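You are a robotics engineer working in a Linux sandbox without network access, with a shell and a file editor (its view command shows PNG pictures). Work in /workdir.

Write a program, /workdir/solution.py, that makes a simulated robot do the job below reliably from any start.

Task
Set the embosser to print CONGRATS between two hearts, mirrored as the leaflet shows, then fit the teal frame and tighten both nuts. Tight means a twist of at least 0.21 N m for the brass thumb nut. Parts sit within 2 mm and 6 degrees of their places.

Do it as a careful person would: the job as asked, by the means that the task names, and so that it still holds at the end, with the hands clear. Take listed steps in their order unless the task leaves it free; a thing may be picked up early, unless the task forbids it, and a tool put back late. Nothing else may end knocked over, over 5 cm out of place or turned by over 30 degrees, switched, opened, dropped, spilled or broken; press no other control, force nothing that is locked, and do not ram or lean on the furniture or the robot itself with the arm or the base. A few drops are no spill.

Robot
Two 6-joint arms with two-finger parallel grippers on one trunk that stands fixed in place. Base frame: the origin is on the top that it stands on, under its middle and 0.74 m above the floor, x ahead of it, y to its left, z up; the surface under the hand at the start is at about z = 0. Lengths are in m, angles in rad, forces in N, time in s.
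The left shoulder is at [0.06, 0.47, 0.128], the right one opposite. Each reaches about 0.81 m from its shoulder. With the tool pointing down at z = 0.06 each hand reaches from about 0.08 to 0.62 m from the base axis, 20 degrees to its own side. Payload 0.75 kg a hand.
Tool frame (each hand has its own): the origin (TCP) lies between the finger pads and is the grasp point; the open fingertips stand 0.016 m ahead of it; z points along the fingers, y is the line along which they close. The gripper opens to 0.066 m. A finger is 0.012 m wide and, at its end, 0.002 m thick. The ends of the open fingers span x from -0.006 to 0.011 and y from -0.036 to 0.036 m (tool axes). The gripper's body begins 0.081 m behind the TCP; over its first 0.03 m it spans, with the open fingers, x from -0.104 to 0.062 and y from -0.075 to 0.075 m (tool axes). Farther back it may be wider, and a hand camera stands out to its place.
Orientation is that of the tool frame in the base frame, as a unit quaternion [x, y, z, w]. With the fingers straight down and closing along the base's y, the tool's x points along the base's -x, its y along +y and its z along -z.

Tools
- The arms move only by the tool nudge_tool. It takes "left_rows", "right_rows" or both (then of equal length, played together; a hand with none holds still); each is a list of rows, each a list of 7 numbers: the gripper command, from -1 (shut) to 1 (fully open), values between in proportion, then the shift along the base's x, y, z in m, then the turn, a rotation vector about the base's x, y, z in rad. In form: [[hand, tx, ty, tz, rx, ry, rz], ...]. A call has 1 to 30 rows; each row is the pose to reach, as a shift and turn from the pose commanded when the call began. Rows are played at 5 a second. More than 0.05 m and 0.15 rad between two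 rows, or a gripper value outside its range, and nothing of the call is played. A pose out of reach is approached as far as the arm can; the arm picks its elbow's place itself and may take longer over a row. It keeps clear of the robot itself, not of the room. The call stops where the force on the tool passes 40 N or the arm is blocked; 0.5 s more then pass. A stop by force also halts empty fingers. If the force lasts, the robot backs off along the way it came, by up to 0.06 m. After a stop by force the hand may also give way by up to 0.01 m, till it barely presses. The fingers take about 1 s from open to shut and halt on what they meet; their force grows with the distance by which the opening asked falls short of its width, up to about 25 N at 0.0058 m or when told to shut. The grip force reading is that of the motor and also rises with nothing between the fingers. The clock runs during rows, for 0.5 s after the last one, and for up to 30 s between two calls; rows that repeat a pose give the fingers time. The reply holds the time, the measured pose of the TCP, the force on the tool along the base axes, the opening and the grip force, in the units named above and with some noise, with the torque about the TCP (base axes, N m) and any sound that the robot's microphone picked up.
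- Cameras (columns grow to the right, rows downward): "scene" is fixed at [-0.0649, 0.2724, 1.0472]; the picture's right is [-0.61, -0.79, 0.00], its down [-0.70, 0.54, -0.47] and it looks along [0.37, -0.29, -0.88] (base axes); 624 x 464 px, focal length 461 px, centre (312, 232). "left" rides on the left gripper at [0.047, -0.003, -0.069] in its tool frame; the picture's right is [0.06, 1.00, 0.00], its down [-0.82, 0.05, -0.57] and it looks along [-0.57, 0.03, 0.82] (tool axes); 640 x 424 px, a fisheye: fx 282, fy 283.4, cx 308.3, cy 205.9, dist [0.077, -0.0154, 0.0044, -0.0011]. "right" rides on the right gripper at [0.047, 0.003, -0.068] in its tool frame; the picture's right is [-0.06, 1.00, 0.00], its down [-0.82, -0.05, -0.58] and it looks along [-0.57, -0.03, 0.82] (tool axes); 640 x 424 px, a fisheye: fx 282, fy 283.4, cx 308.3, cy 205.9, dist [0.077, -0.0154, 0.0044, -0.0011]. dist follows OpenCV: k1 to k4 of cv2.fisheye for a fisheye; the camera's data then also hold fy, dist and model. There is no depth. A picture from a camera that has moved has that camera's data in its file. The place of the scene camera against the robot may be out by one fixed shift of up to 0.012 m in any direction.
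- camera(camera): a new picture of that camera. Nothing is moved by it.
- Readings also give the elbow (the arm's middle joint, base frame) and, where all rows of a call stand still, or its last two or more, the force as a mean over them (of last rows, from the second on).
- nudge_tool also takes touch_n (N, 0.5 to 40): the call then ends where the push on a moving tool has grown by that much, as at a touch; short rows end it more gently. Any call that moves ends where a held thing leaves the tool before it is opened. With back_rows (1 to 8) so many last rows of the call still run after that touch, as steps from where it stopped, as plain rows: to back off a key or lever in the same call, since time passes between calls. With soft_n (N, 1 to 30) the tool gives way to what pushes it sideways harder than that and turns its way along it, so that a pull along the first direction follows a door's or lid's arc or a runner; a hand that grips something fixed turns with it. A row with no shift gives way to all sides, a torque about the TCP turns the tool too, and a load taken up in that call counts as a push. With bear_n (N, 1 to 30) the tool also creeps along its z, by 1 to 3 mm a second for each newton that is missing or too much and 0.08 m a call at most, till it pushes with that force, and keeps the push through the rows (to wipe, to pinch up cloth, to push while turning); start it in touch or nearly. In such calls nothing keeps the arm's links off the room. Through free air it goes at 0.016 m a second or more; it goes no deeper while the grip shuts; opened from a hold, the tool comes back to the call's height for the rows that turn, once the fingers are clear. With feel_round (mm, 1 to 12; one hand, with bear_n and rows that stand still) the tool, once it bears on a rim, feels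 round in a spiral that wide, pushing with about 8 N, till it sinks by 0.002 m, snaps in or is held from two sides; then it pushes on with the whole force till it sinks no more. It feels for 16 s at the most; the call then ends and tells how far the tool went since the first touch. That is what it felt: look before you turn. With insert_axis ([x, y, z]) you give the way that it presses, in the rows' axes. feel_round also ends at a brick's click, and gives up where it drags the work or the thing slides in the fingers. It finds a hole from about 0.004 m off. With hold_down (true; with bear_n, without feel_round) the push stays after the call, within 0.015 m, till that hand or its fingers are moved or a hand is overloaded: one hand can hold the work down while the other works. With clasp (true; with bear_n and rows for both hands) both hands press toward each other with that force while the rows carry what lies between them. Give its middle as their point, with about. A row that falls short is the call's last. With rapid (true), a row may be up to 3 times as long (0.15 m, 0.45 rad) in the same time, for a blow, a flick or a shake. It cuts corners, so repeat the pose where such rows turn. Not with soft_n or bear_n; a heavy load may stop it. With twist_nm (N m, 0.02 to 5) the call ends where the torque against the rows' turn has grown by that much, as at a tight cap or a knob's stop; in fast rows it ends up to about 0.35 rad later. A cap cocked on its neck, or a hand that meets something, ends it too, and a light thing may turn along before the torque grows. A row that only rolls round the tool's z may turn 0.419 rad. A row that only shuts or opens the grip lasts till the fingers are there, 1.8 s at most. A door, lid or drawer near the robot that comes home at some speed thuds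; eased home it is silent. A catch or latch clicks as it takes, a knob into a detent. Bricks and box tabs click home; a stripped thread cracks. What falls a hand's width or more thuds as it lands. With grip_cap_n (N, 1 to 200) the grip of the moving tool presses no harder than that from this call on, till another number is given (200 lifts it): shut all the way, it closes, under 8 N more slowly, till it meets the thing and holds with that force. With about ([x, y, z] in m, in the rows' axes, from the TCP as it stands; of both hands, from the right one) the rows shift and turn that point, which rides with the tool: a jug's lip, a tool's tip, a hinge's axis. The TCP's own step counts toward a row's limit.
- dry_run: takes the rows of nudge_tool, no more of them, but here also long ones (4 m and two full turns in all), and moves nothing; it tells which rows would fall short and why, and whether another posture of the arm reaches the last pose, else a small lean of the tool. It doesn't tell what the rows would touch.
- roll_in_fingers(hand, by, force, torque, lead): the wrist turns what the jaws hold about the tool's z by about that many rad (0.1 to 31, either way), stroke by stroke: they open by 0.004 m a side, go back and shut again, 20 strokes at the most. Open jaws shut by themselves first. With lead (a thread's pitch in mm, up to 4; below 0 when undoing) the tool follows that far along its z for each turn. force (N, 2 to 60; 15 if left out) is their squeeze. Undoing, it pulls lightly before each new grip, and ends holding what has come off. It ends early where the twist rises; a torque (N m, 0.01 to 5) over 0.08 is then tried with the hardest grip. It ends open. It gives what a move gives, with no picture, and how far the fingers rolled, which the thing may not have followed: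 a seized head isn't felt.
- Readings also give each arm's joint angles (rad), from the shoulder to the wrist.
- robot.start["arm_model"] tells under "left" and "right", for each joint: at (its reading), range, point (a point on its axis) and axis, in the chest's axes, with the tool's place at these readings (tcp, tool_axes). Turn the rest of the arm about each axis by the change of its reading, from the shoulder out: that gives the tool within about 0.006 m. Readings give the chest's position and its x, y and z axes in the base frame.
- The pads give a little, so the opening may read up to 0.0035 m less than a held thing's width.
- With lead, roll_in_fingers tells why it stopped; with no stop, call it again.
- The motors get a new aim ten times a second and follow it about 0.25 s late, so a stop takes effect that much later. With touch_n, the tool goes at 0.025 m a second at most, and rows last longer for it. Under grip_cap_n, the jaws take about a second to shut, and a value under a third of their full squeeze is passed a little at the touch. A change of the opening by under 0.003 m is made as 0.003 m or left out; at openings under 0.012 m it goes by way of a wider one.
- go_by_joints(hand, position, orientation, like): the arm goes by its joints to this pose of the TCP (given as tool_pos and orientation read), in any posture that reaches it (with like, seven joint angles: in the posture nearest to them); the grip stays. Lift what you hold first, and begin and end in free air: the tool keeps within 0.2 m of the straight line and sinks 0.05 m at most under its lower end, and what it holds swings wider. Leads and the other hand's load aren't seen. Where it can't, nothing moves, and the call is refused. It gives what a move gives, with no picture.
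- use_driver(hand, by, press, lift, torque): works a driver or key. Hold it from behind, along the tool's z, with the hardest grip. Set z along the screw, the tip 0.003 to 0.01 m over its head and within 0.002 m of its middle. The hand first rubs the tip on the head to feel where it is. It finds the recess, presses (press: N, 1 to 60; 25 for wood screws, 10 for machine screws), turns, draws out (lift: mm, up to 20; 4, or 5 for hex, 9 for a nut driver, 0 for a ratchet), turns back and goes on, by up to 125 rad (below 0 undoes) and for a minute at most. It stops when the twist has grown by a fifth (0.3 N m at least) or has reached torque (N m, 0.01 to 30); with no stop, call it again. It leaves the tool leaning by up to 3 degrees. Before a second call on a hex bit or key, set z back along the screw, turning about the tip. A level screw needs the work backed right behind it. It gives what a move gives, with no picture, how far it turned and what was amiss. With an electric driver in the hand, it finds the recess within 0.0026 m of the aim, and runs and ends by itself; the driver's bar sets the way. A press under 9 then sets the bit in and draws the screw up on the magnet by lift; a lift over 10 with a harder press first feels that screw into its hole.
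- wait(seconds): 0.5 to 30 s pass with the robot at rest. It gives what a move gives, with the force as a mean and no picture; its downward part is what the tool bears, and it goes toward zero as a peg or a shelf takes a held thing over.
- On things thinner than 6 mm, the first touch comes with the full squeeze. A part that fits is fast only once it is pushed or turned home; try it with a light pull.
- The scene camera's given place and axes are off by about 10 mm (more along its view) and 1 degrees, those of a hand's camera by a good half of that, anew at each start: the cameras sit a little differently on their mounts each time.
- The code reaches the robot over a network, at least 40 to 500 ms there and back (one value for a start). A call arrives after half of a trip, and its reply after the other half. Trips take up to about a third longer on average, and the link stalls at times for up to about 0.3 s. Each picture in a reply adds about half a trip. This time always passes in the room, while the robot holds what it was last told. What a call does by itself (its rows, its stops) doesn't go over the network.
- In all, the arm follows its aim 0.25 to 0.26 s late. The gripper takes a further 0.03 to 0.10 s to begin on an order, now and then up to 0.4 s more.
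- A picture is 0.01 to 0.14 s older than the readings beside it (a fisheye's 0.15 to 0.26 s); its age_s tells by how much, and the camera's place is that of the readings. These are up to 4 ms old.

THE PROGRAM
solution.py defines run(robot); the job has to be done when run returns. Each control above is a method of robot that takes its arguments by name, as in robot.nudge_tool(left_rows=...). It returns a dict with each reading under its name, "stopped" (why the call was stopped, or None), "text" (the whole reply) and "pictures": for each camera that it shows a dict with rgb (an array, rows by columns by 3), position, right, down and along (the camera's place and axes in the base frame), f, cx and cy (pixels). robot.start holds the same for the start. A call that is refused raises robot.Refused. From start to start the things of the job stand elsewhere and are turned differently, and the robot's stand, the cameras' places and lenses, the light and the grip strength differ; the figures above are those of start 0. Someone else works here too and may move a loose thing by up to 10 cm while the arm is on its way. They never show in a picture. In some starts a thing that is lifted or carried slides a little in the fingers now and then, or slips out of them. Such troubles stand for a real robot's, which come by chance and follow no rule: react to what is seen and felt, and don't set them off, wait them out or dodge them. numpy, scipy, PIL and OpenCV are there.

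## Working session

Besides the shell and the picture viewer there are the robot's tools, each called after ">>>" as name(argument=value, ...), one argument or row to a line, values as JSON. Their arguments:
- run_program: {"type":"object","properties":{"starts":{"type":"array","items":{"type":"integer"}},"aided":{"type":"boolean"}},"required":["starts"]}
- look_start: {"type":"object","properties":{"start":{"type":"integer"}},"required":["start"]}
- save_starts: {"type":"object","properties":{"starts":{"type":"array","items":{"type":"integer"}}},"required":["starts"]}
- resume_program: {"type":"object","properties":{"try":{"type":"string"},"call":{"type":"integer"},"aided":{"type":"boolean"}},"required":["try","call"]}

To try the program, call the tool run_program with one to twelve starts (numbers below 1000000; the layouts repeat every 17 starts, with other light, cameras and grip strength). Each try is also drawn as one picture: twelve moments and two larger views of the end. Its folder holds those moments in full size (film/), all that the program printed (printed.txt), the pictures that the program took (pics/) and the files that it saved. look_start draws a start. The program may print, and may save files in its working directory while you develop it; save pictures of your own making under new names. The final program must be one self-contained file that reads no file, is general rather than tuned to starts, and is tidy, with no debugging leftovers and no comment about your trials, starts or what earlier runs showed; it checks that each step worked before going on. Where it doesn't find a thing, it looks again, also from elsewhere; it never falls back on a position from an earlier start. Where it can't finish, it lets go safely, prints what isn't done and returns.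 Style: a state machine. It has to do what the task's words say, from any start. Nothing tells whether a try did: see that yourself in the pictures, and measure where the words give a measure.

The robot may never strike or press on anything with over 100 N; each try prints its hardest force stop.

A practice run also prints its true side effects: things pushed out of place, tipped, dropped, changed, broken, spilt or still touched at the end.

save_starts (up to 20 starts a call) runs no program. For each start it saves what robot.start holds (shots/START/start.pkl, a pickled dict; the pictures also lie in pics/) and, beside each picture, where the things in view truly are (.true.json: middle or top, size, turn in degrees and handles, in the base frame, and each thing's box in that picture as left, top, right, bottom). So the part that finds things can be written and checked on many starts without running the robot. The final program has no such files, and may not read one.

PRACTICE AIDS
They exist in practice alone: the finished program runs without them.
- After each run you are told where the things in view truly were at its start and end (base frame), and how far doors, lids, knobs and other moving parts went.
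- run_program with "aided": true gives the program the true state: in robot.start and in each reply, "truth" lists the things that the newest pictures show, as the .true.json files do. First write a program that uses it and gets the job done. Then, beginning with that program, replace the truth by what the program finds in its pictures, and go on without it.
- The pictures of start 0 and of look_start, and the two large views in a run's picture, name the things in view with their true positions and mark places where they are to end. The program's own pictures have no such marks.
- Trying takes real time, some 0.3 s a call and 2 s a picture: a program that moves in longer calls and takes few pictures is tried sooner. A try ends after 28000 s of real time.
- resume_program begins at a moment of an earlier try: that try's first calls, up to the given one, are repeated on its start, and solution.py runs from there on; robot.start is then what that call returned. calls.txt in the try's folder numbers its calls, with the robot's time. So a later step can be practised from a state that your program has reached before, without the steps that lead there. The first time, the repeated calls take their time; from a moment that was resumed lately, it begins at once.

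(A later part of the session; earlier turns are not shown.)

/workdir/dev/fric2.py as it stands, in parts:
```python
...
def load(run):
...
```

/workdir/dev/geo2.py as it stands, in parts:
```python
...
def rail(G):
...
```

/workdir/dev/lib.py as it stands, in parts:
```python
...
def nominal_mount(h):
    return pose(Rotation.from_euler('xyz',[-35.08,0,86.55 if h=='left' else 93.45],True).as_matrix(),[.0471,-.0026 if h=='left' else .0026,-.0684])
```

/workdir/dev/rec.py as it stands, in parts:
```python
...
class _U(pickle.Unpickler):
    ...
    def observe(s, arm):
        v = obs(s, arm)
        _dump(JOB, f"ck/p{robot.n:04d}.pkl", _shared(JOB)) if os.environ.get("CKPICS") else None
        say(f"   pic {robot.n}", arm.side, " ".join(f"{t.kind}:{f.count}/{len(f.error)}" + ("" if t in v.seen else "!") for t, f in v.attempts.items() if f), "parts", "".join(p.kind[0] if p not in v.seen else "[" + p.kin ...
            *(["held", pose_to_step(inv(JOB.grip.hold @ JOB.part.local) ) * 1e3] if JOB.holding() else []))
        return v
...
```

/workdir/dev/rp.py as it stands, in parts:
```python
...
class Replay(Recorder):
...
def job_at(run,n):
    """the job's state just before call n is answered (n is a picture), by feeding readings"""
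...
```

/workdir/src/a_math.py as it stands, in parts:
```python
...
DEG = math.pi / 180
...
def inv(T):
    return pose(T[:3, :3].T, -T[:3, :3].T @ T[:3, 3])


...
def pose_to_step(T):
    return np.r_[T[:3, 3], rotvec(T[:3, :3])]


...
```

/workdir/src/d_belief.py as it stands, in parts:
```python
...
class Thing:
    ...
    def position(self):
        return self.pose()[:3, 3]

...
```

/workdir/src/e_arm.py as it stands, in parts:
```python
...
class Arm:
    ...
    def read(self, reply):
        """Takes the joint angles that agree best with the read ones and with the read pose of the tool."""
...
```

View /workdir/dev/a.png

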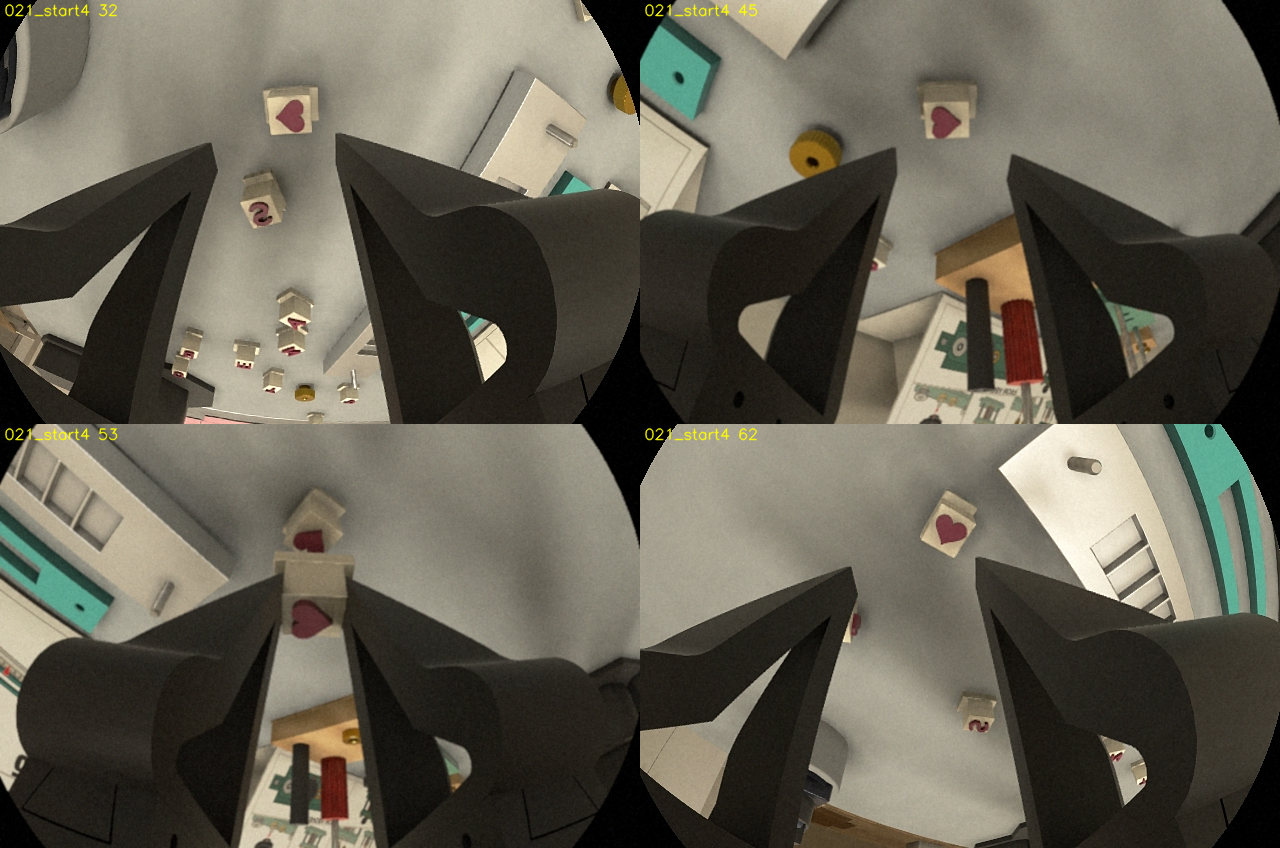

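```bash
cd /workdir; python3 dev/rp.py 021_start3 2 "(120,0,520,260)" 2 505 -505 523 -546; awk '/the left nut/{f=1} f' runs/021_start3/trace.txt | sed -n '76,130p' | cut -c1-180; python3 - <<'E'
import pickle
L=pickle.load(open('/workdir/runs/021_start3/log.pkl','rb'))
last=None
for i,(n,k,r) in enumerate(L):
    h=[(x['centre'],x['yaw'],x.get('tilt')) for x in r.get('truth',[]) if ('brass thumb nut' in x['name'] and x['centre'][1]>-.1) or 'rail' in x['name']]
    if i>500 and len(h)==2 and h!=last: print(i,n[:3],h); last=h
E
```

```text
   turn 548 [ 1.9 -1.7  0.1] got [ 0.2  0.2 -3.   0.1  3.6  0.1] at [ 0.2 -0.7 20.4 -2.4 -2.   1.5]
   turn 549 [21.8] got [-0.1 19.6 -0.4  2.9 -2.1 -0.1] at [-1.2 -0.8  9.   1.2 15.5  1.3]
   pic 550 left rail:96/107 frame:80/101 S:27/71! ♥:29/59! T:32/66! nut:42/59 parts EPG held [-2.3  4.3  1.1  3.1 -1.3  0. ]
   turn 551 [5.6] got [  0.   -1.7   3.4  -0.1 -14.2  -0. ] at [ 1.7 -1.6  9.3 -2.5  2.5  1.9]
   pic 552 left rail:94/107 frame:83/101 S:30/70! ♥:35/60! T:33/66! nut:42/59 parts EPG held [-2.3  4.3  1.1  2.4 -2.2  0. ]
   turn 553 [-11.3] got [ 0.2 -7.4 -0.2  0.1 -4.9  0.1] at [ 3.3 -2.8 13.7 -6.8 -8.4  1.8]
   pic 555 left rail:97/107 frame:85/104 S:27/70! ♥:37/59 nut:43/59 parts EPG held [-2.3  4.3  1.2  1.9 -2.8  0. ]
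   turn 556 [ -9.3 -10.4  -0.1] got [ 0.2 -0.8 -8.5 -8.  -4.7  0.2] at [  1.7  -0.3  17.6   3.4 -11.5  -1.6]
   turn 557 [16.9] got [-0.3 17.6 -6.2 -2.4  2.8 -1.3] at [ 1.1  0.7  9.  10.8  1.4 -2.6]
   pic 558 left rail:98/107 frame:80/97 S:37/71! ♥:34/59! nut:47/59 parts EPG held [-2.3  4.3  1.2  1.5 -3.5  0. ]
   turn 559 [5.6] got [ 0.4  4.4 -9.  -0.3 -2.7  0.2] at [ 3.1  0.1  9.5  9.  -5.2 -2.3]
   pic 560 left rail:97/106 frame:77/96 S:35/72! ♥:34/59! T:28/66! nut:42/59 parts EPG held [-2.3  4.3  1.2  0.9 -4.2  0. ]
   turn 561 [-10.9] got [  0.2   1.1 -19.8  -2.6   4.7   0.1] at [  6.3  -0.6  14.8   7.1 -18.8  -2.1]
   pic 563 left rail:103/107 frame:85/102 S:39/70! ♥:36/59! nut:45/59 parts EPG held [-2.3  4.3  1.2  0.3 -4.6  0. ]
   turn 564 [11.5] got [-0.5  9.7 -2.6  0.3 -0.5 -0.2] at [-0.5  0.3  9.5  8.7  8.4 -1.8]
   pic 565 left rail:96/107 frame:81/102 S:36/71! ♥:38/59 nut:44/59 parts EPG held [-2.3  4.3  1.1  0.3 -5.2  0. ]
   turn 566 [5.9] got [-0.1  4.  -7.6  0.1  6.2 -0. ] at [-0.4  0.3  9.5  9.6 11.6 -1.9]
   pic 567 left rail:97/107 frame:82/102 S:31/73! ♥:31/58! nut:44/59 parts EPG held [-2.2  4.3  1.1 -0.3 -5.7  0. ]
   turn 568 [-11.1] got [ 0.2 -6.6  1.6  0.8  1.1  0.1] at [-0.5  0.2 12.9  8.2  8.5 -2. ]
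569 t=1186 relay the left nut left
   pic 571 left rail:39/43 frame:38/46 nut:45/60 parts EPG held [-2.3  4.3  1.3 -1.6 -7.3  0. ]
575 t=1200 choose the left nut left
   grip left [334.8  -4.9   0. ] direct True cost 1.8 open 0.046 q [1.06, 0.73, 1.13, 0.02, 1.28, -0.48] cpu 2.4
575 t=1200 approach the left nut left
   pic 578 left rail:55/59 frame:76/89 parts EPG[n]
578 t=1205 choose the left nut left
   grip left [333.8   0.9  -0. ] direct True cost 1.9 open 0.046 q [1.05, 0.71, 1.18, 0.02, 1.26, -0.97] cpu 3.3
578 t=1205 approach the left nut left
   pic 581 left rail:19/22! frame:37/42 S:20/22 ♥:52/61 parts EPG[n]
581 t=1212 grasp the left nut left
   opening 0.0262
586 t=1222 choose the left nut left
586 t=1222 carry the left nut left
   pic 588 left rail:108/120 frame:75/98 S:19/64! T:34/67! nut:51/58 parts EPG held [ 1.3  1.9  2.3  2.7 -2.2  0. ]
588 t=1225 seat the left nut left
   pic 590 left rail:96/108 frame:79/98 S:35/72! ♥:30/60! T:38/66! nut:50/59 parts EPG held [ 1.3  1.9  2.3  3.2 -2.7  0. ]
   turn 591 [ 7.9 -3.7  0.6] got [ 0.1 -0.1 -4.6  5.4 -2.9  0.1] at [ 0.7 -1.2 17.3 -7.4  2.4  1.9]
   turn 592 [2.  2.3 0.2] got [ -0.2   0.5 -12.5   1.7  13.7   0. ] at [ 0.2 -0.5 20.6 -5.4  4.6  1.9]
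   turn 593 [ 0.4 -2.9  0. ] got [  0.4  -0.2 -15.7  -0.1   1.5  -0.4] at [  0.4  -3.2  25.3 -19.    2.3   1.1]
   turn 594 [-0.7  6.6 -0.1] got [-0.3  0.1 -0.2  4.3  5.2  0.6] at [ -0.6  -2.2  25.3 -14.5   7.4   1.5]
   turn 595 [-4.4  1.4 -0.5] got [ 0.1 -0.1 -6.6 -2.3  3.5  0. ] at [ -0.1  -2.5  27.2 -17.    4.7   1.6]
   turn 596 [-2.4  2.5 -0.3] got [ 0.2  0.3  1.8 -4.1 -9.8 -0. ] at [  0.9  -4.2  26.4 -23.6  -0.4   1.7]
   turn 597 [ 0.9 10.8  0.1] got [ 0.6 -0.2 -7.5 -2.9 13.2 -0.4] at [  1.   -2.5  28.6 -17.2  -2.2   1.1]
   turn 598 [35.7] got [ 0.  40.1 -3.9  0.5 -4.  -0.1] at [ 0.4 -0.7  6.1 15.3  3.8  0.7]
   pic 599 left rail:93/106 frame:74/96 S:34/71! ♥:32/60! T:33/67! nut:48/58 parts EPG held [ 1.3  1.9  2.2  3.5 -1.5 -0. ]
599 t=1243 release the left nut left
   turn 600 [1.9] got [-0.3  6.1 -2.7 -0.4  1.9  0.5] at [ 1.7 -0.7  4.3 17.3  0.6  3.7]
602 t=1249 verify the left nut left
   pic 603 left rail:127/129 frame:84/100 S:35/76! ♥:32/61! T:33/67! nut:30/60! parts EPG
   done False [  1.4  -1.2 -29.4   4.    3.8  -0.5]
603 t=1249 choose the left nut left
603 t=1249 search the left nut left
   pic 606 right rail:87/88 frame:70/77 R:67/68 S:86/90 ♥:73/78 A:58/60 T:64/67 parts EPG[n]
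606 t=1262 choose the left nut right
   grip right [417.2  -8.   28.4] direct False cost 14.3 open 0.046 q [0.86, 0.81, 0.91, 0.23, 1.31, 2.27] cpu 2.8
501 nud [([0.398, -0.125, 0.021], -91.0, 0), ([0.319, 0.005, 0.049], 78.0, 0)]
502 nud [([0.398, -0.125, 0.021], -91.0, 0), ([0.403, 0.003, 0.082], 46.0, 3)]
503 cam [([0.398, -0.125, 0.021], -91.0, 0), ([0.403, 0.002, 0.082], 46.0, 3)]
504 nud [([0.398, -0.125, 0.021], -91.0, 0), ([0.399, 0.01, 0.054], 46.0, 1)]
506 nud [([0.398, -0.125, 0.021], -91.0, 0), ([0.4, 0.01, 0.055], 46.0, 1)]
507 nud [([0.398, -0.125, 0.021], -91.0, 0), ([0.401, 0.008, 0.053], 46.0, 1)]
508 nud [([0.398, -0.125, 0.021], -91.0, 0), ([0.399, 0.01, 0.056], 46.0, 1)]
509 nud [([0.398, -0.125, 0.021], -91.0, 0), ([0.4, 0.008, 0.056], 46.0, 1)]
510 nud [([0.398, -0.125, 0.021], -91.0, 0), ([0.4, 0.009, 0.051], 46.0, 1)]
512 nud [([0.398, -0.125, 0.021], -91.0, 0), ([0.4, 0.007, 0.05], 45.0, 9)]
514 nud [([0.398, -0.125, 0.021], -91.0, 0), ([0.401, 0.006, 0.053], 45.0, 8)]
515 nud [([0.398, -0.125, 0.021], -91.0, 0), ([0.4, 0.009, 0.053], 45.0, 9)]
517 nud [([0.398, -0.125, 0.021], -91.0, 0), ([0.398, 0.011, 0.055], 46.0, 9)]
519 nud [([0.398, -0.125, 0.021], -91.0, 0), ([0.399, 0.01, 0.051], 46.0, 9)]
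520 nud [([0.398, -0.125, 0.021], -91.0, 0), ([0.399, 0.01, 0.05], 46.0, 9)]
522 nud [([0.398, -0.125, 0.021], -91.0, 0), ([0.4, 0.009, 0.05], 46.0, 10)]
524 nud [([0.398, -0.125, 0.021], -91.0, 0), ([0.4, 0.009, 0.055], 46.0, 9)]
525 nud [([0.398, -0.125, 0.021], -91.0, 0), ([0.399, 0.01, 0.055], 45.0, 10)]
527 nud [([0.398, -0.125, 0.021], -91.0, 0), ([0.4, 0.011, 0.055], 46.0, 10)]
528 nud [([0.398, -0.125, 0.021], -91.0, 0), ([0.4, 0.011, 0.055], 45.0, 10)]
529 nud [([0.398, -0.125, 0.021], -91.0, 0), ([0.399, 0.011, 0.05], 45.0, 10)]
531 nud [([0.398, -0.125, 0.021], -91.0, 0), ([0.4, 0.01, 0.05], 45.0, 10)]
533 nud [([0.398, -0.125, 0.021], -91.0, 0), ([0.399, 0.01, 0.051], 45.0, 10)]
534 nud [([0.398, -0.125, 0.021], -91.0, 0), ([0.399, 0.011, 0.052], 46.0, 10)]
535 cam [([0.398, -0.125, 0.021], -91.0, 0), ([0.399, 0.012, 0.052], 46.0, 10)]
536 nud [([0.398, -0.125, 0.021], -91.0, 0), ([0.4, 0.01, 0.057], 46.0, 9)]
538 nud [([0.398, -0.125, 0.021], -91.0, 0), ([0.4, 0.011, 0.05], 45.0, 10)]
540 nud [([0.398, -0.125, 0.021], -91.0, 0), ([0.4, 0.01, 0.05], 46.0, 10)]
542 nud [([0.398, -0.125, 0.021], -91.0, 0), ([0.401, 0.01, 0.052], 46.0, 10)]
543 nud [([0.398, -0.125, 0.021], -91.0, 0), ([0.399, 0.011, 0.053], 46.0, 10)]
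544 cam [([0.398, -0.125, 0.021], -91.0, 0), ([0.399, 0.012, 0.053], 46.0, 10)]
545 nud [([0.398, -0.125, 0.021], -91.0, 0), ([0.399, 0.013, 0.055], 46.0, 10)]
547 nud [([0.398, -0.125, 0.021], -91.0, 0), ([0.4, 0.011, 0.061], 46.0, 9)]
548 nud [([0.398, -0.125, 0.021], -91.0, 0), ([0.4, 0.011, 0.062], 46.0, 9)]
549 nud [([0.398, -0.125, 0.021], -91.0, 0), ([0.399, 0.011, 0.05], 46.0, 10)]
551 nud [([0.398, -0.125, 0.021], -91.0, 0), ([0.4, 0.01, 0.05], 46.0, 9)]
553 nud [([0.398, -0.125, 0.021], -91.0, 0), ([0.401, 0.008, 0.055], 46.0, 9)]
554 nud [([0.398, -0.125, 0.021], -91.0, 0), ([0.398, 0.013, 0.055], 45.0, 9)]
556 nud [([0.398, -0.125, 0.021], -91.0, 0), ([0.401, 0.012, 0.058], 46.0, 9)]
557 nud [([0.398, -0.125, 0.021], -91.0, 0), ([0.401, 0.012, 0.051], 45.0, 10)]
559 nud [([0.398, -0.125, 0.021], -91.0, 0), ([0.402, 0.01, 0.051], 45.0, 9)]
561 nud [([0.398, -0.125, 0.021], -91.0, 0), ([0.405, 0.008, 0.056], 46.0, 9)]
562 nud [([0.398, -0.125, 0.021], -91.0, 0), ([0.399, 0.012, 0.055], 45.0, 9)]
564 nud [([0.398, -0.125, 0.021], -91.0, 0), ([0.399, 0.012, 0.05], 45.0, 10)]
568 nud [([0.398, -0.125, 0.021], -91.0, 0), ([0.399, 0.012, 0.054], 45.0, 10)]
569 nud [([0.398, -0.125, 0.021], -91.0, 0), ([0.402, 0.009, 0.098], 46.0, 7)]
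570 nud [([0.398, -0.125, 0.021], -91.0, 0), ([0.319, 0.007, 0.055], 45.0, 9)]
572 nud [([0.398, -0.125, 0.021], -91.0, 0), ([0.319, 0.007, 0.018], 46.0, 9)]
573 nud [([0.398, -0.125, 0.021], -91.0, 0), ([0.319, 0.007, 0.012], 45.0, 8)]
574 nud [([0.398, -0.125, 0.021], -91.0, 0), ([0.319, 0.009, 0.009], 46.0, 0)]
585 nud [([0.398, -0.125, 0.021], -91.0, 0), ([0.317, 0.008, 0.009], 47.0, 1)]
586 nud [([0.398, -0.125, 0.021], -91.0, 0), ([0.318, 0.007, 0.051], 47.0, 0)]
587 nud [([0.398, -0.125, 0.021], -91.0, 0), ([0.405, 0.003, 0.082], 75.0, 4)]
589 nud [([0.398, -0.125, 0.021], -91.0, 0), ([0.401, 0.01, 0.055], 75.0, 1)]
591 nud [([0.398, -0.125, 0.021], -91.0, 0), ([0.401, 0.008, 0.057], 75.0, 0)]
592 nud [([0.398, -0.125, 0.021], -91.0, 0), ([0.4, 0.008, 0.06], 75.0, 0)]
593 nud [([0.398, -0.125, 0.021], -91.0, 0), ([0.402, 0.005, 0.065], 75.0, 1)]
594 nud [([0.398, -0.125, 0.021], -91.0, 0), ([0.401, 0.006, 0.065], 75.0, 1)]
595 nud [([0.398, -0.125, 0.021], -91.0, 0), ([0.402, 0.006, 0.067], 75.0, 1)]
596 nud [([0.398, -0.125, 0.021], -91.0, 0), ([0.403, 0.005, 0.066], 75.0, 1)]
597 nud [([0.398, -0.125, 0.021], -91.0, 0), ([0.403, 0.006, 0.069], 75.0, 1)]
598 nud [([0.398, -0.125, 0.021], -91.0, 0), ([0.402, 0.007, 0.047], 75.0, 1)]
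600 nud [([0.398, -0.125, 0.021], -91.0, 0), ([0.402, 0.007, 0.044], 75.0, 1)]
601 nud [([0.398, -0.125, 0.021], -91.0, 0), ([0.402, 0.005, 0.041], 74.0, 17)]
618 nud [([0.398, -0.125, 0.021], -91.0, 0), ([0.399, 0.004, 0.041], 74.0, 16)]
619 nud [([0.398, -0.125, 0.021], -91.0, 0), ([0.402, 0.001, 0.086], 75.0, 16)]
620 nud [([0.398, -0.125, 0.021], -91.0, 0), ([0.318, 0.008, 0.048], 74.0, 17)]
622 nud [([0.398, -0.125, 0.021], -91.0, 0), ([0.317, 0.013, 0.011], 75.0, 16)]
623 nud [([0.398, -0.125, 0.021], -91.0, 0), ([0.317, 0.012, 0.011], 74.0, 16)]
624 nud [([0.398, -0.125, 0.021], -91.0, 0), ([0.317, 0.015, 0.009], 74.0, 0)]
631 nud [([0.398, -0.125, 0.021], -91.0, 0), ([0.316, 0.017, 0.009], 76.0, 0)]
632 nud [([0.398, -0.125, 0.021], -91.0, 0), ([0.316, 0.017, 0.051], 76.0, 0)]
633 nud [([0.398, -0.125, 0.021], -91.0, 0), ([0.405, 0.005, 0.082], -76.0, 2)]
635 nud [([0.398, -0.125, 0.021], -91.0, 0), ([0.399, 0.009, 0.054], -76.0, 1)]
637 nud [([0.398, -0.125, 0.021], -91.0, 0), ([0.4, 0.007, 0.055], -76.0, 1)]
639 nud [([0.398, -0.125, 0.021], -91.0, 0), ([0.401, 0.006, 0.054], -76.0, 0)]
640 nud [([0.398, -0.125, 0.021], -91.0, 0), ([0.4, 0.008, 0.052], -76.0, 1)]
641 nud [([0.398, -0.125, 0.021], -91.0, 0), ([0.4, 0.008, 0.051], -76.0, 1)]
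643 nud [([0.398, -0.125, 0.021], -91.0, 0), ([0.399, 0.007, 0.05], -76.0, 1)]
645 nud [([0.398, -0.125, 0.021], -91.0, 0), ([0.398, 0.008, 0.051], -76.0, 1)]
646 nud [([0.398, -0.125, 0.021], -91.0, 0), ([0.4, 0.007, 0.054], -76.0, 1)]
647 cam [([0.398, -0.125, 0.021], -91.0, 0), ([0.4, 0.008, 0.054], -76.0, 1)]
648 nud [([0.398, -0.125, 0.021], -91.0, 0), ([0.399, 0.009, 0.051], -76.0, 1)]
650 nud [([0.398, -0.125, 0.021], -91.0, 0), ([0.399, 0.008, 0.051], -76.0, 1)]
651 cam [([0.398, -0.125, 0.021], -91.0, 0), ([0.399, 0.008, 0.05], -76.0, 1)]
652 nud [([0.398, -0.125, 0.021], -91.0, 0), ([0.399, 0.008, 0.055], -76.0, 1)]
653 nud [([0.398, -0.125, 0.021], -91.0, 0), ([0.398, 0.008, 0.052], -76.0, 1)]
655 nud [([0.398, -0.125, 0.021], -91.0, 0), ([0.4, 0.007, 0.058], -76.0, 0)]
657 nud [([0.398, -0.125, 0.021], -91.0, 0), ([0.4, 0.006, 0.063], -76.0, 0)]
658 nud [([0.398, -0.125, 0.021], -91.0, 0), ([0.401, 0.005, 0.066], -76.0, 0)]
659 nud [([0.398, -0.125, 0.021], -91.0, 0), ([0.401, 0.005, 0.048], -76.0, 1)]
661 nud [([0.398, -0.125, 0.021], -91.0, 0), ([0.402, 0.003, 0.045], -76.0, 1)]
662 nud [([0.398, -0.125, 0.021], -91.0, 0), ([0.401, 0.003, 0.041], -75.0, 16)]
717 nud [([0.398, -0.125, 0.021], -91.0, 0), ([0.401, 0.003, 0.042], -75.0, 16)]
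718 nud [([0.398, -0.125, 0.021], -91.0, 0), ([0.401, 0.003, 0.083], -76.0, 16)]
719 nud [([0.398, -0.125, 0.021], -91.0, 0), ([0.319, 0.016, 0.058], -76.0, 16)]
721 nud [([0.398, -0.125, 0.021], -91.0, 0), ([0.318, 0.015, 0.018], -76.0, 16)]
722 nud [([0.398, -0.125, 0.021], -91.0, 0), ([0.318, 0.015, 0.013], -76.0, 16)]
723 nud [([0.398, -0.125, 0.021], -91.0, 0), ([0.319, 0.018, 0.009], -77.0, 0)]
732 nud [([0.398, -0.125, 0.021], -91.0, 0), ([0.318, 0.017, 0.009], -76.0, 0)]
733 nud [([0.398, -0.125, 0.021], -91.0, 0), ([0.318, 0.018, 0.051], -76.0, 0)]
734 nud [([0.398, -0.125, 0.021], -91.0, 0), ([0.404, 0.004, 0.082], -108.0, 3)]
736 nud [([0.398, -0.125, 0.021], -91.0, 0), ([0.4, 0.009, 0.056], -108.0, 1)]
738 nud [([0.398, -0.125, 0.021], -91.0, 0), ([0.401, 0.007, 0.061], -108.0, 0)]
739 nud [([0.398, -0.125, 0.021], -91.0, 0), ([0.402, 0.005, 0.06], -108.0, 0)]
740 nud [([0.398, -0.125, 0.021], -91.0, 0), ([0.401, 0.006, 0.057], -108.0, 0)]
741 nud [([0.398, -0.125, 0.021], -91.0, 0), ([0.401, 0.007, 0.058], -108.0, 0)]
742 nud [([0.398, -0.125, 0.021], -91.0, 0), ([0.398, 0.007, 0.047], -108.0, 2)]
745 nud [([0.398, -0.125, 0.021], -91.0, 0), ([0.399, -0.001, 0.042], -118.0, 46)]
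```

View /workdir/dev/a.png

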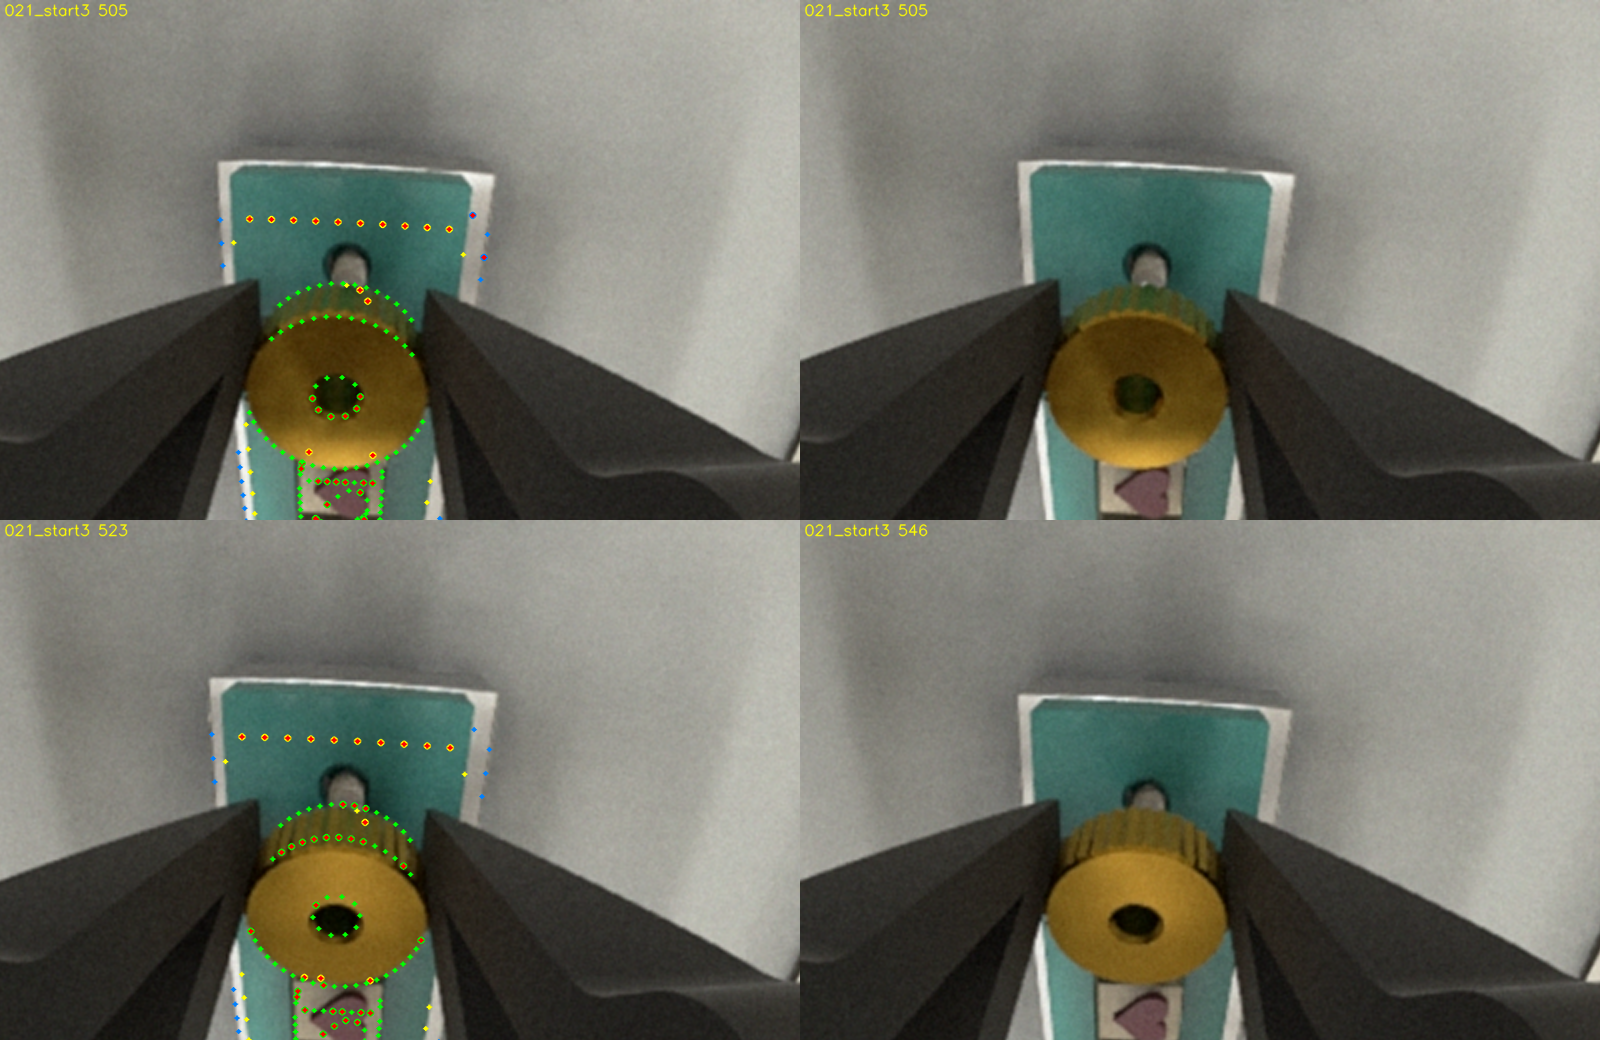

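```bash
cd /workdir; cat > dev/t21.py <<'E'
exec(open('/workdir/dev/rp.py').read().split("if __name__")[0])
run=sys.argv[1]; side=sys.argv[2]; lo,hi=int(sys.argv[3]),int(sys.argv[4])
R=Replay(run); np.set_printoptions(precision=1)
for n in range(max(lo,1),min(hi,len(R.log))):
    if R.log[n][0]=='camera' and R.log[n][1]['camera']==side:
        job,RR,arm=job_at(run,n); v=job.scene.observe(arm); sc=job.scene
        sd=np.sqrt(np.diag(sc.belief.cov)[arm.slot][:6])/DEG
        print(n,'q',arm.q.round(2),'err',arm.error[:6]/DEG,'sd',sd,'cam',pose_to_step(inv(nominal_mount(side))@arm.camera.local)*1e3,' '.join(f"{t.kind}:{f.count}/{len(f.error)}" for t,f in v.attempts.items() if f and t.kind in('rail','frame')),''.join(t.kind[0] for t in v.seen if t in sc.parts), sc.rail.position()*1e3 if sc.rail else '')
E
python3 dev/t21.py 021_start3 left 0 510; cat src/b_edges.py
```

```text
26 q [1.  0.5 1.  0.1 1.4 0.9] err [-0.6  4.1 -6.6 -0.7  2.3 -4.6] sd [0.2 0.3 0.7 0.4 0.5 0.5] cam [ 5.3  1.4  4.1 -6.6  4.5 -3.3] rail:222/229 frame:117/119 ♥OGnN [ 412.9 -136.8    0.2]
28 q [0.7 0.6 0.8 0.1 1.7 0.8] err [-0.6  3.9 -6.3 -0.8  1.9 -4.7] sd [0.2 0.3 0.6 0.3 0.5 0.3] cam [ 5.4  1.4  4.1 -6.5  4.3 -3.4] rail:108/123 frame:169/194 n [ 410.6 -146.1    0.3]
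30 q [0.8 0.3 1.3 0.1 1.7 0.9] err [-0.5  4.3 -7.1 -1.1  2.6 -4.4] sd [0.1 0.3 0.5 0.2 0.4 0.3] cam [ 5.4  1.4  4.1 -6.7  4.4 -3.3] rail:117/117 GNn [ 412.8 -139.9    0.3]
32 q [1.1 0.1 1.5 0.1 1.6 1.2] err [-0.7  4.2 -6.9 -0.8  2.5 -4.5] sd [0.1 0.2 0.4 0.2 0.4 0.3] cam [ 5.2  1.4  4.1 -6.9  6.1 -2.8] rail:33/55 frame:47/71 SGN [ 412.  -141.5    0.2]
34 q [ 1.4 -0.1  1.8  0.1  1.4  1.4] err [-0.7  4.1 -6.6 -0.7  2.4 -4.4] sd [0.1 0.2 0.4 0.2 0.3 0.3] cam [ 5.1  1.5  4.1 -6.8  7.  -2.5] rail:42/92 frame:68/94  [ 411.9 -141.4    0.2]
109 q [ 0.9  0.6  1.3  0.   1.3 -0.6] err [-0.6  4.6 -7.8 -0.9  3.1 -4.8] sd [0.1 0.2 0.3 0.1 0.2 0.2] cam [ 5.2  1.8  4.2 -5.4  5.7 -2.9] rail:181/209 frame:82/89 N [ 413.7 -136.3    0.5]
112 q [ 0.9  0.5  1.4  0.   1.3 -0.6] err [-0.6  4.5 -7.6 -0.9  3.1 -4.8] sd [0.1 0.1 0.2 0.1 0.2 0.2] cam [ 5.1  1.8  4.2 -5.2  5.6 -3. ] rail:193/219 frame:105/113 N [ 413.7 -136.3    0.5]
117 q [ 1.1  0.6  1.2  0.   1.3 -0.3] err [-0.6  4.3 -7.5 -0.9  3.2 -4.7] sd [0.1 0.1 0.2 0.1 0.2 0.2] cam [ 5.1  1.8  4.  -5.   5.  -3. ] rail:52/59 frame:17/17 SN [ 413.4 -136.2    0.5]
164 q [ 0.9  0.3  1.7 -0.2  1.1  1.8] err [-0.6  4.4 -7.5 -0.9  3.1 -4.8] sd [0.1 0.1 0.2 0.1 0.2 0.2] cam [ 5.3  1.8  4.  -4.3  4.2 -3.2] rail:9/15 G [ 413.6 -136.2    0.5]
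169 q [ 1.1  0.6  1.2 -0.2  1.4  1.9] err [-0.6  4.3 -7.4 -1.   3.  -4.7] sd [0.1 0.1 0.2 0.1 0.2 0.2] cam [ 5.4  1.9  4.  -3.5  2.8 -4. ] rail:63/68 frame:27/27 G [ 412.9 -138.8    0.4]
258 q [ 1.3  0.5  1.3  0.   1.3 -0.2] err [-0.6  4.3 -7.5 -1.1  3.2 -4.7] sd [0.1 0.1 0.2 0.1 0.2 0.2] cam [ 5.3  2.   4.1 -4.2  2.8 -4.1] rail:24/34 S [ 413.8 -136.5    0.2]
342 q [ 0.8  0.7  1.  -0.   1.   0.2] err [-0.6  4.2 -7.3 -1.1  3.1 -4.7] sd [0.  0.1 0.2 0.1 0.2 0.2] cam [ 5.3  2.1  4.1 -3.2  2.4 -4.2] rail:35/35 frame:29/29 n [ 414.6 -136.4    0.4]
347 q [ 1.1  0.4  1.6 -0.2  0.8  0.6] err [-0.6  4.2 -7.3 -1.1  3.1 -4.7] sd [0.  0.1 0.2 0.1 0.2 0.2] cam [ 5.4  2.1  4.  -3.   2.4 -4.3] rail:13/13 frame:15/15 n [ 414.6 -136.4    0.4]
498 q [1.1 0.7 1.1 0.  1.4 0.1] err [-0.6  4.2 -7.4 -1.1  3.1 -4.7] sd [0.  0.1 0.2 0.1 0.2 0.2] cam [ 5.3  2.2  4.  -2.6  2.9 -4.2] rail:57/60 frame:105/114 S♥n [ 411.1 -136.4    0.2]
503 q [ 0.9  0.9  0.7  0.   1.6 -0.6] err [-0.6  4.2 -7.4 -1.   3.1 -4.7] sd [0.  0.1 0.2 0.1 0.2 0.2] cam [ 5.3  2.2  4.  -3.2  4.  -3.9] rail:109/120 frame:81/101 n [ 408.7 -136.1   -0.1]
505 q [ 0.9  0.9  0.7  0.   1.6 -0.6] err [-0.6  4.2 -7.4 -1.   3.1 -4.7] sd [0.  0.1 0.2 0.1 0.2 0.2] cam [ 5.3  2.2  3.9 -3.2  3.9 -3.9] rail:101/107 frame:80/100 n [ 408.6 -136.1   -0.2]

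# ---------------------------------------------------------------- pictures and outline fitting

class Lens:
    """The fisheye of a hand camera."""

    def __init__(self, picture):
        self.f = np.array([picture["f"], picture.get("fy", picture["f"])], float)
        self.c = np.array([picture["cx"], picture["cy"]], float)
        self.k = np.array(picture["dist"], float)
        self.shape = picture["rgb"].shape[:2]
        v, u = np.mgrid[:self.shape[0], :self.shape[1]]
        self.grid = self.rays(np.stack([u, v], -1)).astype(np.float32)
        self.inside = self.grid[..., 2] > math.cos(60 * DEG)

    def _bend(self, t):
        t2 = t * t
        return 1 + t2 * (self.k[0] + t2 * (self.k[1] + t2 * (self.k[2] + t2 * self.k[3])))

    def project(self, X):
        r = np.hypot(X[..., 0], X[..., 1]) + 1e-12
        t = np.minimum(np.arctan2(r, X[..., 2]), 1.6)
        return X[..., :2] * (t * self._bend(t) / r)[..., None] * self.f + self.c

    def rays(self, uv):
        xy = (np.asarray(uv, float) - self.c) / self.f
        bent = np.linalg.norm(xy, axis=-1) + 1e-12
        t = bent
        for _ in range(10):
            t = bent / self._bend(t)
        return np.concatenate([xy * (np.sin(t) / bent)[..., None], np.cos(t)[..., None]], -1)


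class Photo:
    """A white-balanced picture with one channel for each colour that matters."""

    def __init__(self, rgb, lens):
        self.lens = lens
        img = cv2.GaussianBlur(rgb.astype(np.float32), (0, 0), 0.6)
        some = img[::4, ::4][lens.inside[::4, ::4]]
        top = some.max(1)
        grey = some[(top > 0.55 * np.percentile(top, 75)) & (top < 250)]
        chroma = np.log(grey[:, [0, 2]] + 1) - np.log(grey[:, 1:2] + 1)
        cast = np.median(chroma, 0)
        for radius in (0.15, 0.08, 0.05):
            near = np.linalg.norm(chroma - cast, axis=1) < radius
            if near.any():
                cast = np.median(chroma[near], 0)
        level = np.median(grey[:, 1])
        balanced = img / (np.exp([cast[0], 0, cast[1]]) * level).astype(np.float32)
        red, green, blue = np.log(balanced + 0.08).transpose(2, 0, 1)
        yellow, glare = (red + green) / 2 - blue, self._glare(img)
        self.channels = {"light": np.log(balanced.mean(2) + 0.25), "red": red - 1.3 * green + 0.3 * blue,
                         "teal": (green + blue) / 2 - red, "yellow": yellow,
                         "yellow or glare": np.maximum(yellow, 0.9 * glare - 0.1),
                         "brass": np.maximum(balanced @ np.float32([0.6, 0.4, -1]), 1.4 * glare - 1)}
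        self.clear = lens.inside.copy()

    @staticmethod
    def _glare(img):
        """Where polished brass may be too bright to show its colour: small patches that are burnt out."""
        bright = img[..., :2].min(2)
        around = cv2.resize(cv2.medianBlur(bright[::8, ::8].astype(np.uint8), 17), bright.shape[::-1])
        return np.clip((bright - 236) / 14, 0, 1) * (around < 232)

    def sample(self, channel, uv):
        uv = np.asarray(uv, np.float32)
        return cv2.remap(self.channels[channel], uv[..., 0], uv[..., 1], cv2.INTER_LINEAR,
                         borderMode=cv2.BORDER_REPLICATE)

    def shows(self, uv):
        h, w = self.clear.shape
        u, v = np.round(uv[..., 0]).astype(int), np.round(uv[..., 1]).astype(int)
        return (u > 1) & (u < w - 2) & (v > 1) & (v < h - 2) & self.clear[v.clip(0, h - 1), u.clip(0, w - 1)]


CHANNELS = ("light", "red", "teal", "brass")
BLEED = np.array([0, 0, 0, 0.6])        # pixels by which a bright ground eats into an edge of each channel


class Outline:
    """Sample points on the edges of a part, in its own frame.

    Each has its tangent, the way along which the channel rises (zero if either way may),
    and a face that must look at the camera. Boxes (low and high corner) hide what lies behind them.
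    """

    def __init__(self, boxes=()):
        self.rows = np.zeros((0, 14))
        self.boxes = [(np.eye(4), np.array(lo, float), np.array(hi, float)) for lo, hi in boxes]

    def add(self, points, tangents, rising=(0, 0, 0), face=(0, 0, 0), channel="light", tag=0):
        rows = np.zeros((len(points), 14))
        rows[:, 0:3], rows[:, 3:6], rows[:, 6:9], rows[:, 9:12] = points, unit(tangents), rising, unit(face)
        rows[:, 12], rows[:, 13] = CHANNELS.index(channel), tag
        self.rows = np.vstack([self.rows, rows])

    def line(self, a, b, pitch, *args, trim=1.2 * MM, **kwargs):
        a, b = np.array(a, float), np.array(b, float)
        length = np.linalg.norm(b - a)
        count = max(1, round((length - 2 * trim) / pitch))
        along = (trim + (np.arange(count) + 0.5) / count * (length - 2 * trim)) / length
        self.add(a + along[:, None] * (b - a), b - a, *args, **kwargs)

    def circle(self, centre, radius, count, outward, **kwargs):
        angles = np.arange(count) * 2 * math.pi / count
        out = np.stack([np.cos(angles), np.sin(angles), 0 * angles], 1)
        self.add(np.array(centre) + radius * out, np.cross(UP, out), outward * out, **kwargs)

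    def joined(self, other, T=np.eye(4)):
        both = Outline()
        rows = other.rows.copy()
        rows[:, :12] = (rows[:, :12].reshape(-1, 4, 3) @ T[:3, :3].T).reshape(-1, 12)
        rows[:, :3] += T[:3, 3]
        both.rows = np.vstack([self.rows, rows])
        both.boxes = self.boxes + moved_boxes(other.boxes, T)
        return both


def moved_boxes(boxes, T):
    return [(T @ B, lo, hi) for B, lo, hi in boxes]


def hidden(points, eye, boxes, grow=0.0):
    """Which points lie behind one of the boxes, seen from the eye."""
    out = np.zeros(len(points), bool)
    for B, lo, hi in boxes:
        back = inv(B)
        start = apply(back, points)
        way = apply(back, eye) - start
        way[np.abs(way) < 1e-9] = 1e-9
        a, b = (lo - grow - start) / way, (hi + grow - start) / way
        enter, leave = np.minimum(a, b).max(1), np.maximum(a, b).min(1)
        out |= (enter < leave) & (leave > 0) & (enter < 1)
    return out


class Fit:
    """Result of an outline fit: the pose in the camera, how firmly and which way the edges pull, and what matched."""

    def __init__(self, T, info, pull, rows, error):
        self.T, self.info, self.pull, self.rows, self.error = T, info, pull, rows, error
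        self.count = int(np.sum(error < 1.0))
        self.share = self.count / max(len(error), 1)

    def share_of(self, tag):
        error = self.error[self.rows[:, 13] == tag]
        return float(np.mean(error < 1.0)) if len(error) else 0.0


def edge_candidates(photo, outline, T, reach, blockers, far):
    """For each visible outline point: the edges along its normal, and how a small step moves it there."""
    rows, eye = outline.rows, inv(T)[:3, 3]
    to_eye = eye - rows[:, :3]
    uv = photo.lens.project(apply(T, rows[:, :3]))
    keep = photo.shows(uv) & (np.sum(unit(to_eye) * rows[:, 9:12], 1) >= np.where(rows[:, 9:12].any(1), 0.06, -1))
    keep &= np.linalg.norm(to_eye, axis=1) < far
    keep[keep] = ~hidden(rows[keep, :3], eye, outline.boxes, -0.15 * MM)
    keep[keep] = ~hidden(rows[keep, :3], eye, blockers, 1.2 * MM)
    rows, uv = rows[keep], uv[keep]
    if len(rows) < 6:
        return None
    points = rows[:, :3]
    flow = np.stack([(photo.lens.project(apply(T, points + 1e-5 * axis)) - uv) / 1e-5 for axis in np.eye(3)], -1)
    tangent = unit(np.einsum("nij,nj->ni", flow, rows[:, 3:6]))
    normal = tangent[:, ::-1] * [-1, 1]
    across = np.einsum("ni,nij->nj", normal, flow)
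    sign = np.sign(np.sum(across * rows[:, 6:9], 1))
    s = np.arange(-reach - 1.5, reach + 1.6, 0.5)
    slope = np.zeros((len(rows), len(s) - 4))
    for index in np.unique(rows[:, 12]):
        mine = rows[:, 12] == index
        line = uv[mine, None] + normal[mine, None] * s[:, None]
        profile = sum(photo.sample(CHANNELS[int(index)], line + side * tangent[mine, None]) for side in (-1.2, 0, 1.2))
        slope[mine] = (profile[:, 4:] + profile[:, 3:-1] - profile[:, 1:-3] - profile[:, :-4]) / 9
    slope = np.where(sign[:, None] == 0, np.abs(slope), slope * sign[:, None])
    before, here, after = slope[:, :-2], slope[:, 1:-1], slope[:, 2:]
    peaks = np.where((here > before) & (here >= after) & (here > 0.008), here, 0)
    place = s[3:-3] + 0.25 * (before - after) / np.minimum(before - 2 * here + after, -1e-9)
    place -= (sign * BLEED[rows[:, 12].astype(int)])[:, None]
    best = np.argsort(-peaks, 1)[:, :4]
    peaks, place = np.take_along_axis(peaks, best, 1), np.take_along_axis(place, best, 1)
    weight = peaks / (peaks + 0.02) * np.sqrt(peaks / (peaks[:, :1] + 1e-9))
    return rows, np.hstack([across, np.cross(points, across)]), np.where(peaks > 0, place, 1e3), weight


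def fit_outline(photo, outline, T, cov, blockers=(), far=0.6, starts=60):
    """Finds a part near the pose T (in the camera), which is uncertain by cov (in the part's axes)."""
    prior = np.linalg.inv(cov)
    rng = np.random.default_rng(0)
    total = np.zeros(6)
    found = edge_candidates(photo, outline, T, 1, blockers, far)
    if found is None:
        return None
    wide = float(np.clip(2.5 * np.sqrt(np.percentile(np.einsum("ni,ij,nj->n", found[1], cov, found[1]), 80)), 3, 40))
    for reach, tries, widths in ((wide, starts, np.geomspace(max(wide / 4, 1.5), 1.0, 9)),
                                 (max(3.0, wide / 4), 1, (1.5, 1.0, 1.0, 0.7)), (2.5, 1, (0.7, 0.6, 0.5, 0.5))):
        found = edge_candidates(photo, outline, T @ step_to_pose(total), round(reach), blockers, far)
        if found is None:
            return None
        rows, J, place, weight = found
        outer = (J[:, :, None] * J[:, None, :]).reshape(len(J), 36)
        steps = rng.standard_normal((tries, 6)) @ np.linalg.cholesky(cov).T
        steps[0] = 0
        for width in widths:
            miss = place - (steps @ J.T)[..., None]
            pull = weight / (1 + (miss / width) ** 2) ** 2
            trust = pull / (pull.sum(2, keepdims=True) + 0.1) / (2 * width ** 2)
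            info = (trust.sum(2) @ outer).reshape(-1, 6, 6)
            force = (trust * miss).sum(2) @ J - (steps + total) @ prior
            steps = steps + np.linalg.solve(info + prior, force[..., None])[..., 0]
        miss = place - (steps @ J.T)[..., None]
        score = (weight / (1 + miss ** 2)).max(2).sum(1)
        best = int(np.argmax(score - 0.5 * np.einsum("mi,ij,mj->m", steps + total, prior, steps + total)))
        total = pose_to_step(step_to_pose(total) @ step_to_pose(steps[best]))
    return Fit(T @ step_to_pose(total), info[best], prior @ total, rows, np.abs(miss[best]).min(1))
```

```bash
cd /workdir; python3 dev/rp.py 021_start3 2 None 2 26 28 30 32; python3 -c "
import cv2; im=cv2.imread('/workdir/dev/a.png'); cv2.imwrite('/workdir/dev/a.png',cv2.resize(im,None,fx=.75,fy=.75,interpolation=cv2.INTER_AREA))"; head -22 runs/021_start3/trace.txt | cut -c1-150
```

```text
0 t=0 find_rail  right
   pic 3 right  parts 
   pic 5 right rail:195/202 frame:154/154 parts [E][O][♥][C]
   pic 7 right rail:169/171 frame:101/102 parts [E][O][♥][C][R][P]
   pic 9 right rail:159/172 frame:109/109 parts [E][O][♥]CRP[S][♥]
9 t=26 survey  right
   pic 11 right rail:157/159 frame:166/166 parts [E][O][♥]CRPS[♥][A]
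   pic 13 right rail:199/209 frame:153/153 parts EO[♥]CRP[S][♥]A
   pic 15 right rail:202/237 frame:193/195 parts EO♥CRPS[♥]A
   pic 17 right rail:76/82 frame:109/112 parts [E]O♥[C][R]PS[♥][A]
   pic 19 right rail:87/87 parts EO♥C[R]PS♥A
   pic 21 right rail:211/215 frame:47/47 parts E[O]♥[C]R[P]S♥A[T]
   pic 23 right rail:19/19! frame:54/54 parts EO♥CR[P]S♥A[T]
   pic 26 left rail:222/229 frame:117/119 parts E[O][♥]CRPS♥AT[G][N][n]
   pic 28 left rail:108/123 frame:169/194 parts EO♥CRPS♥ATGN[n]
   pic 30 left rail:118/118 parts EO♥CRPS♥AT[G][N][n]
   pic 32 left rail:33/63! frame:45/75 parts EO♥CRPS♥ATGNn[S][G][N]
   pic 34 left rail:42/92! frame:72/100 parts EO♥CRPS♥ATGNnSGN
34 t=77 choose  left
   grip right [ 332.  -123.9   -0.1] direct True cost 0.3 open 0.038 q [0.92, 0.43, 1.67, 0.06, 1.07, -1.95] cpu 0.2
34 t=77 approach tile 1 (heart) left
   pic 39 right rail:54/55 parts [E][O][♥]CRPS♥ATGNnSGN
```

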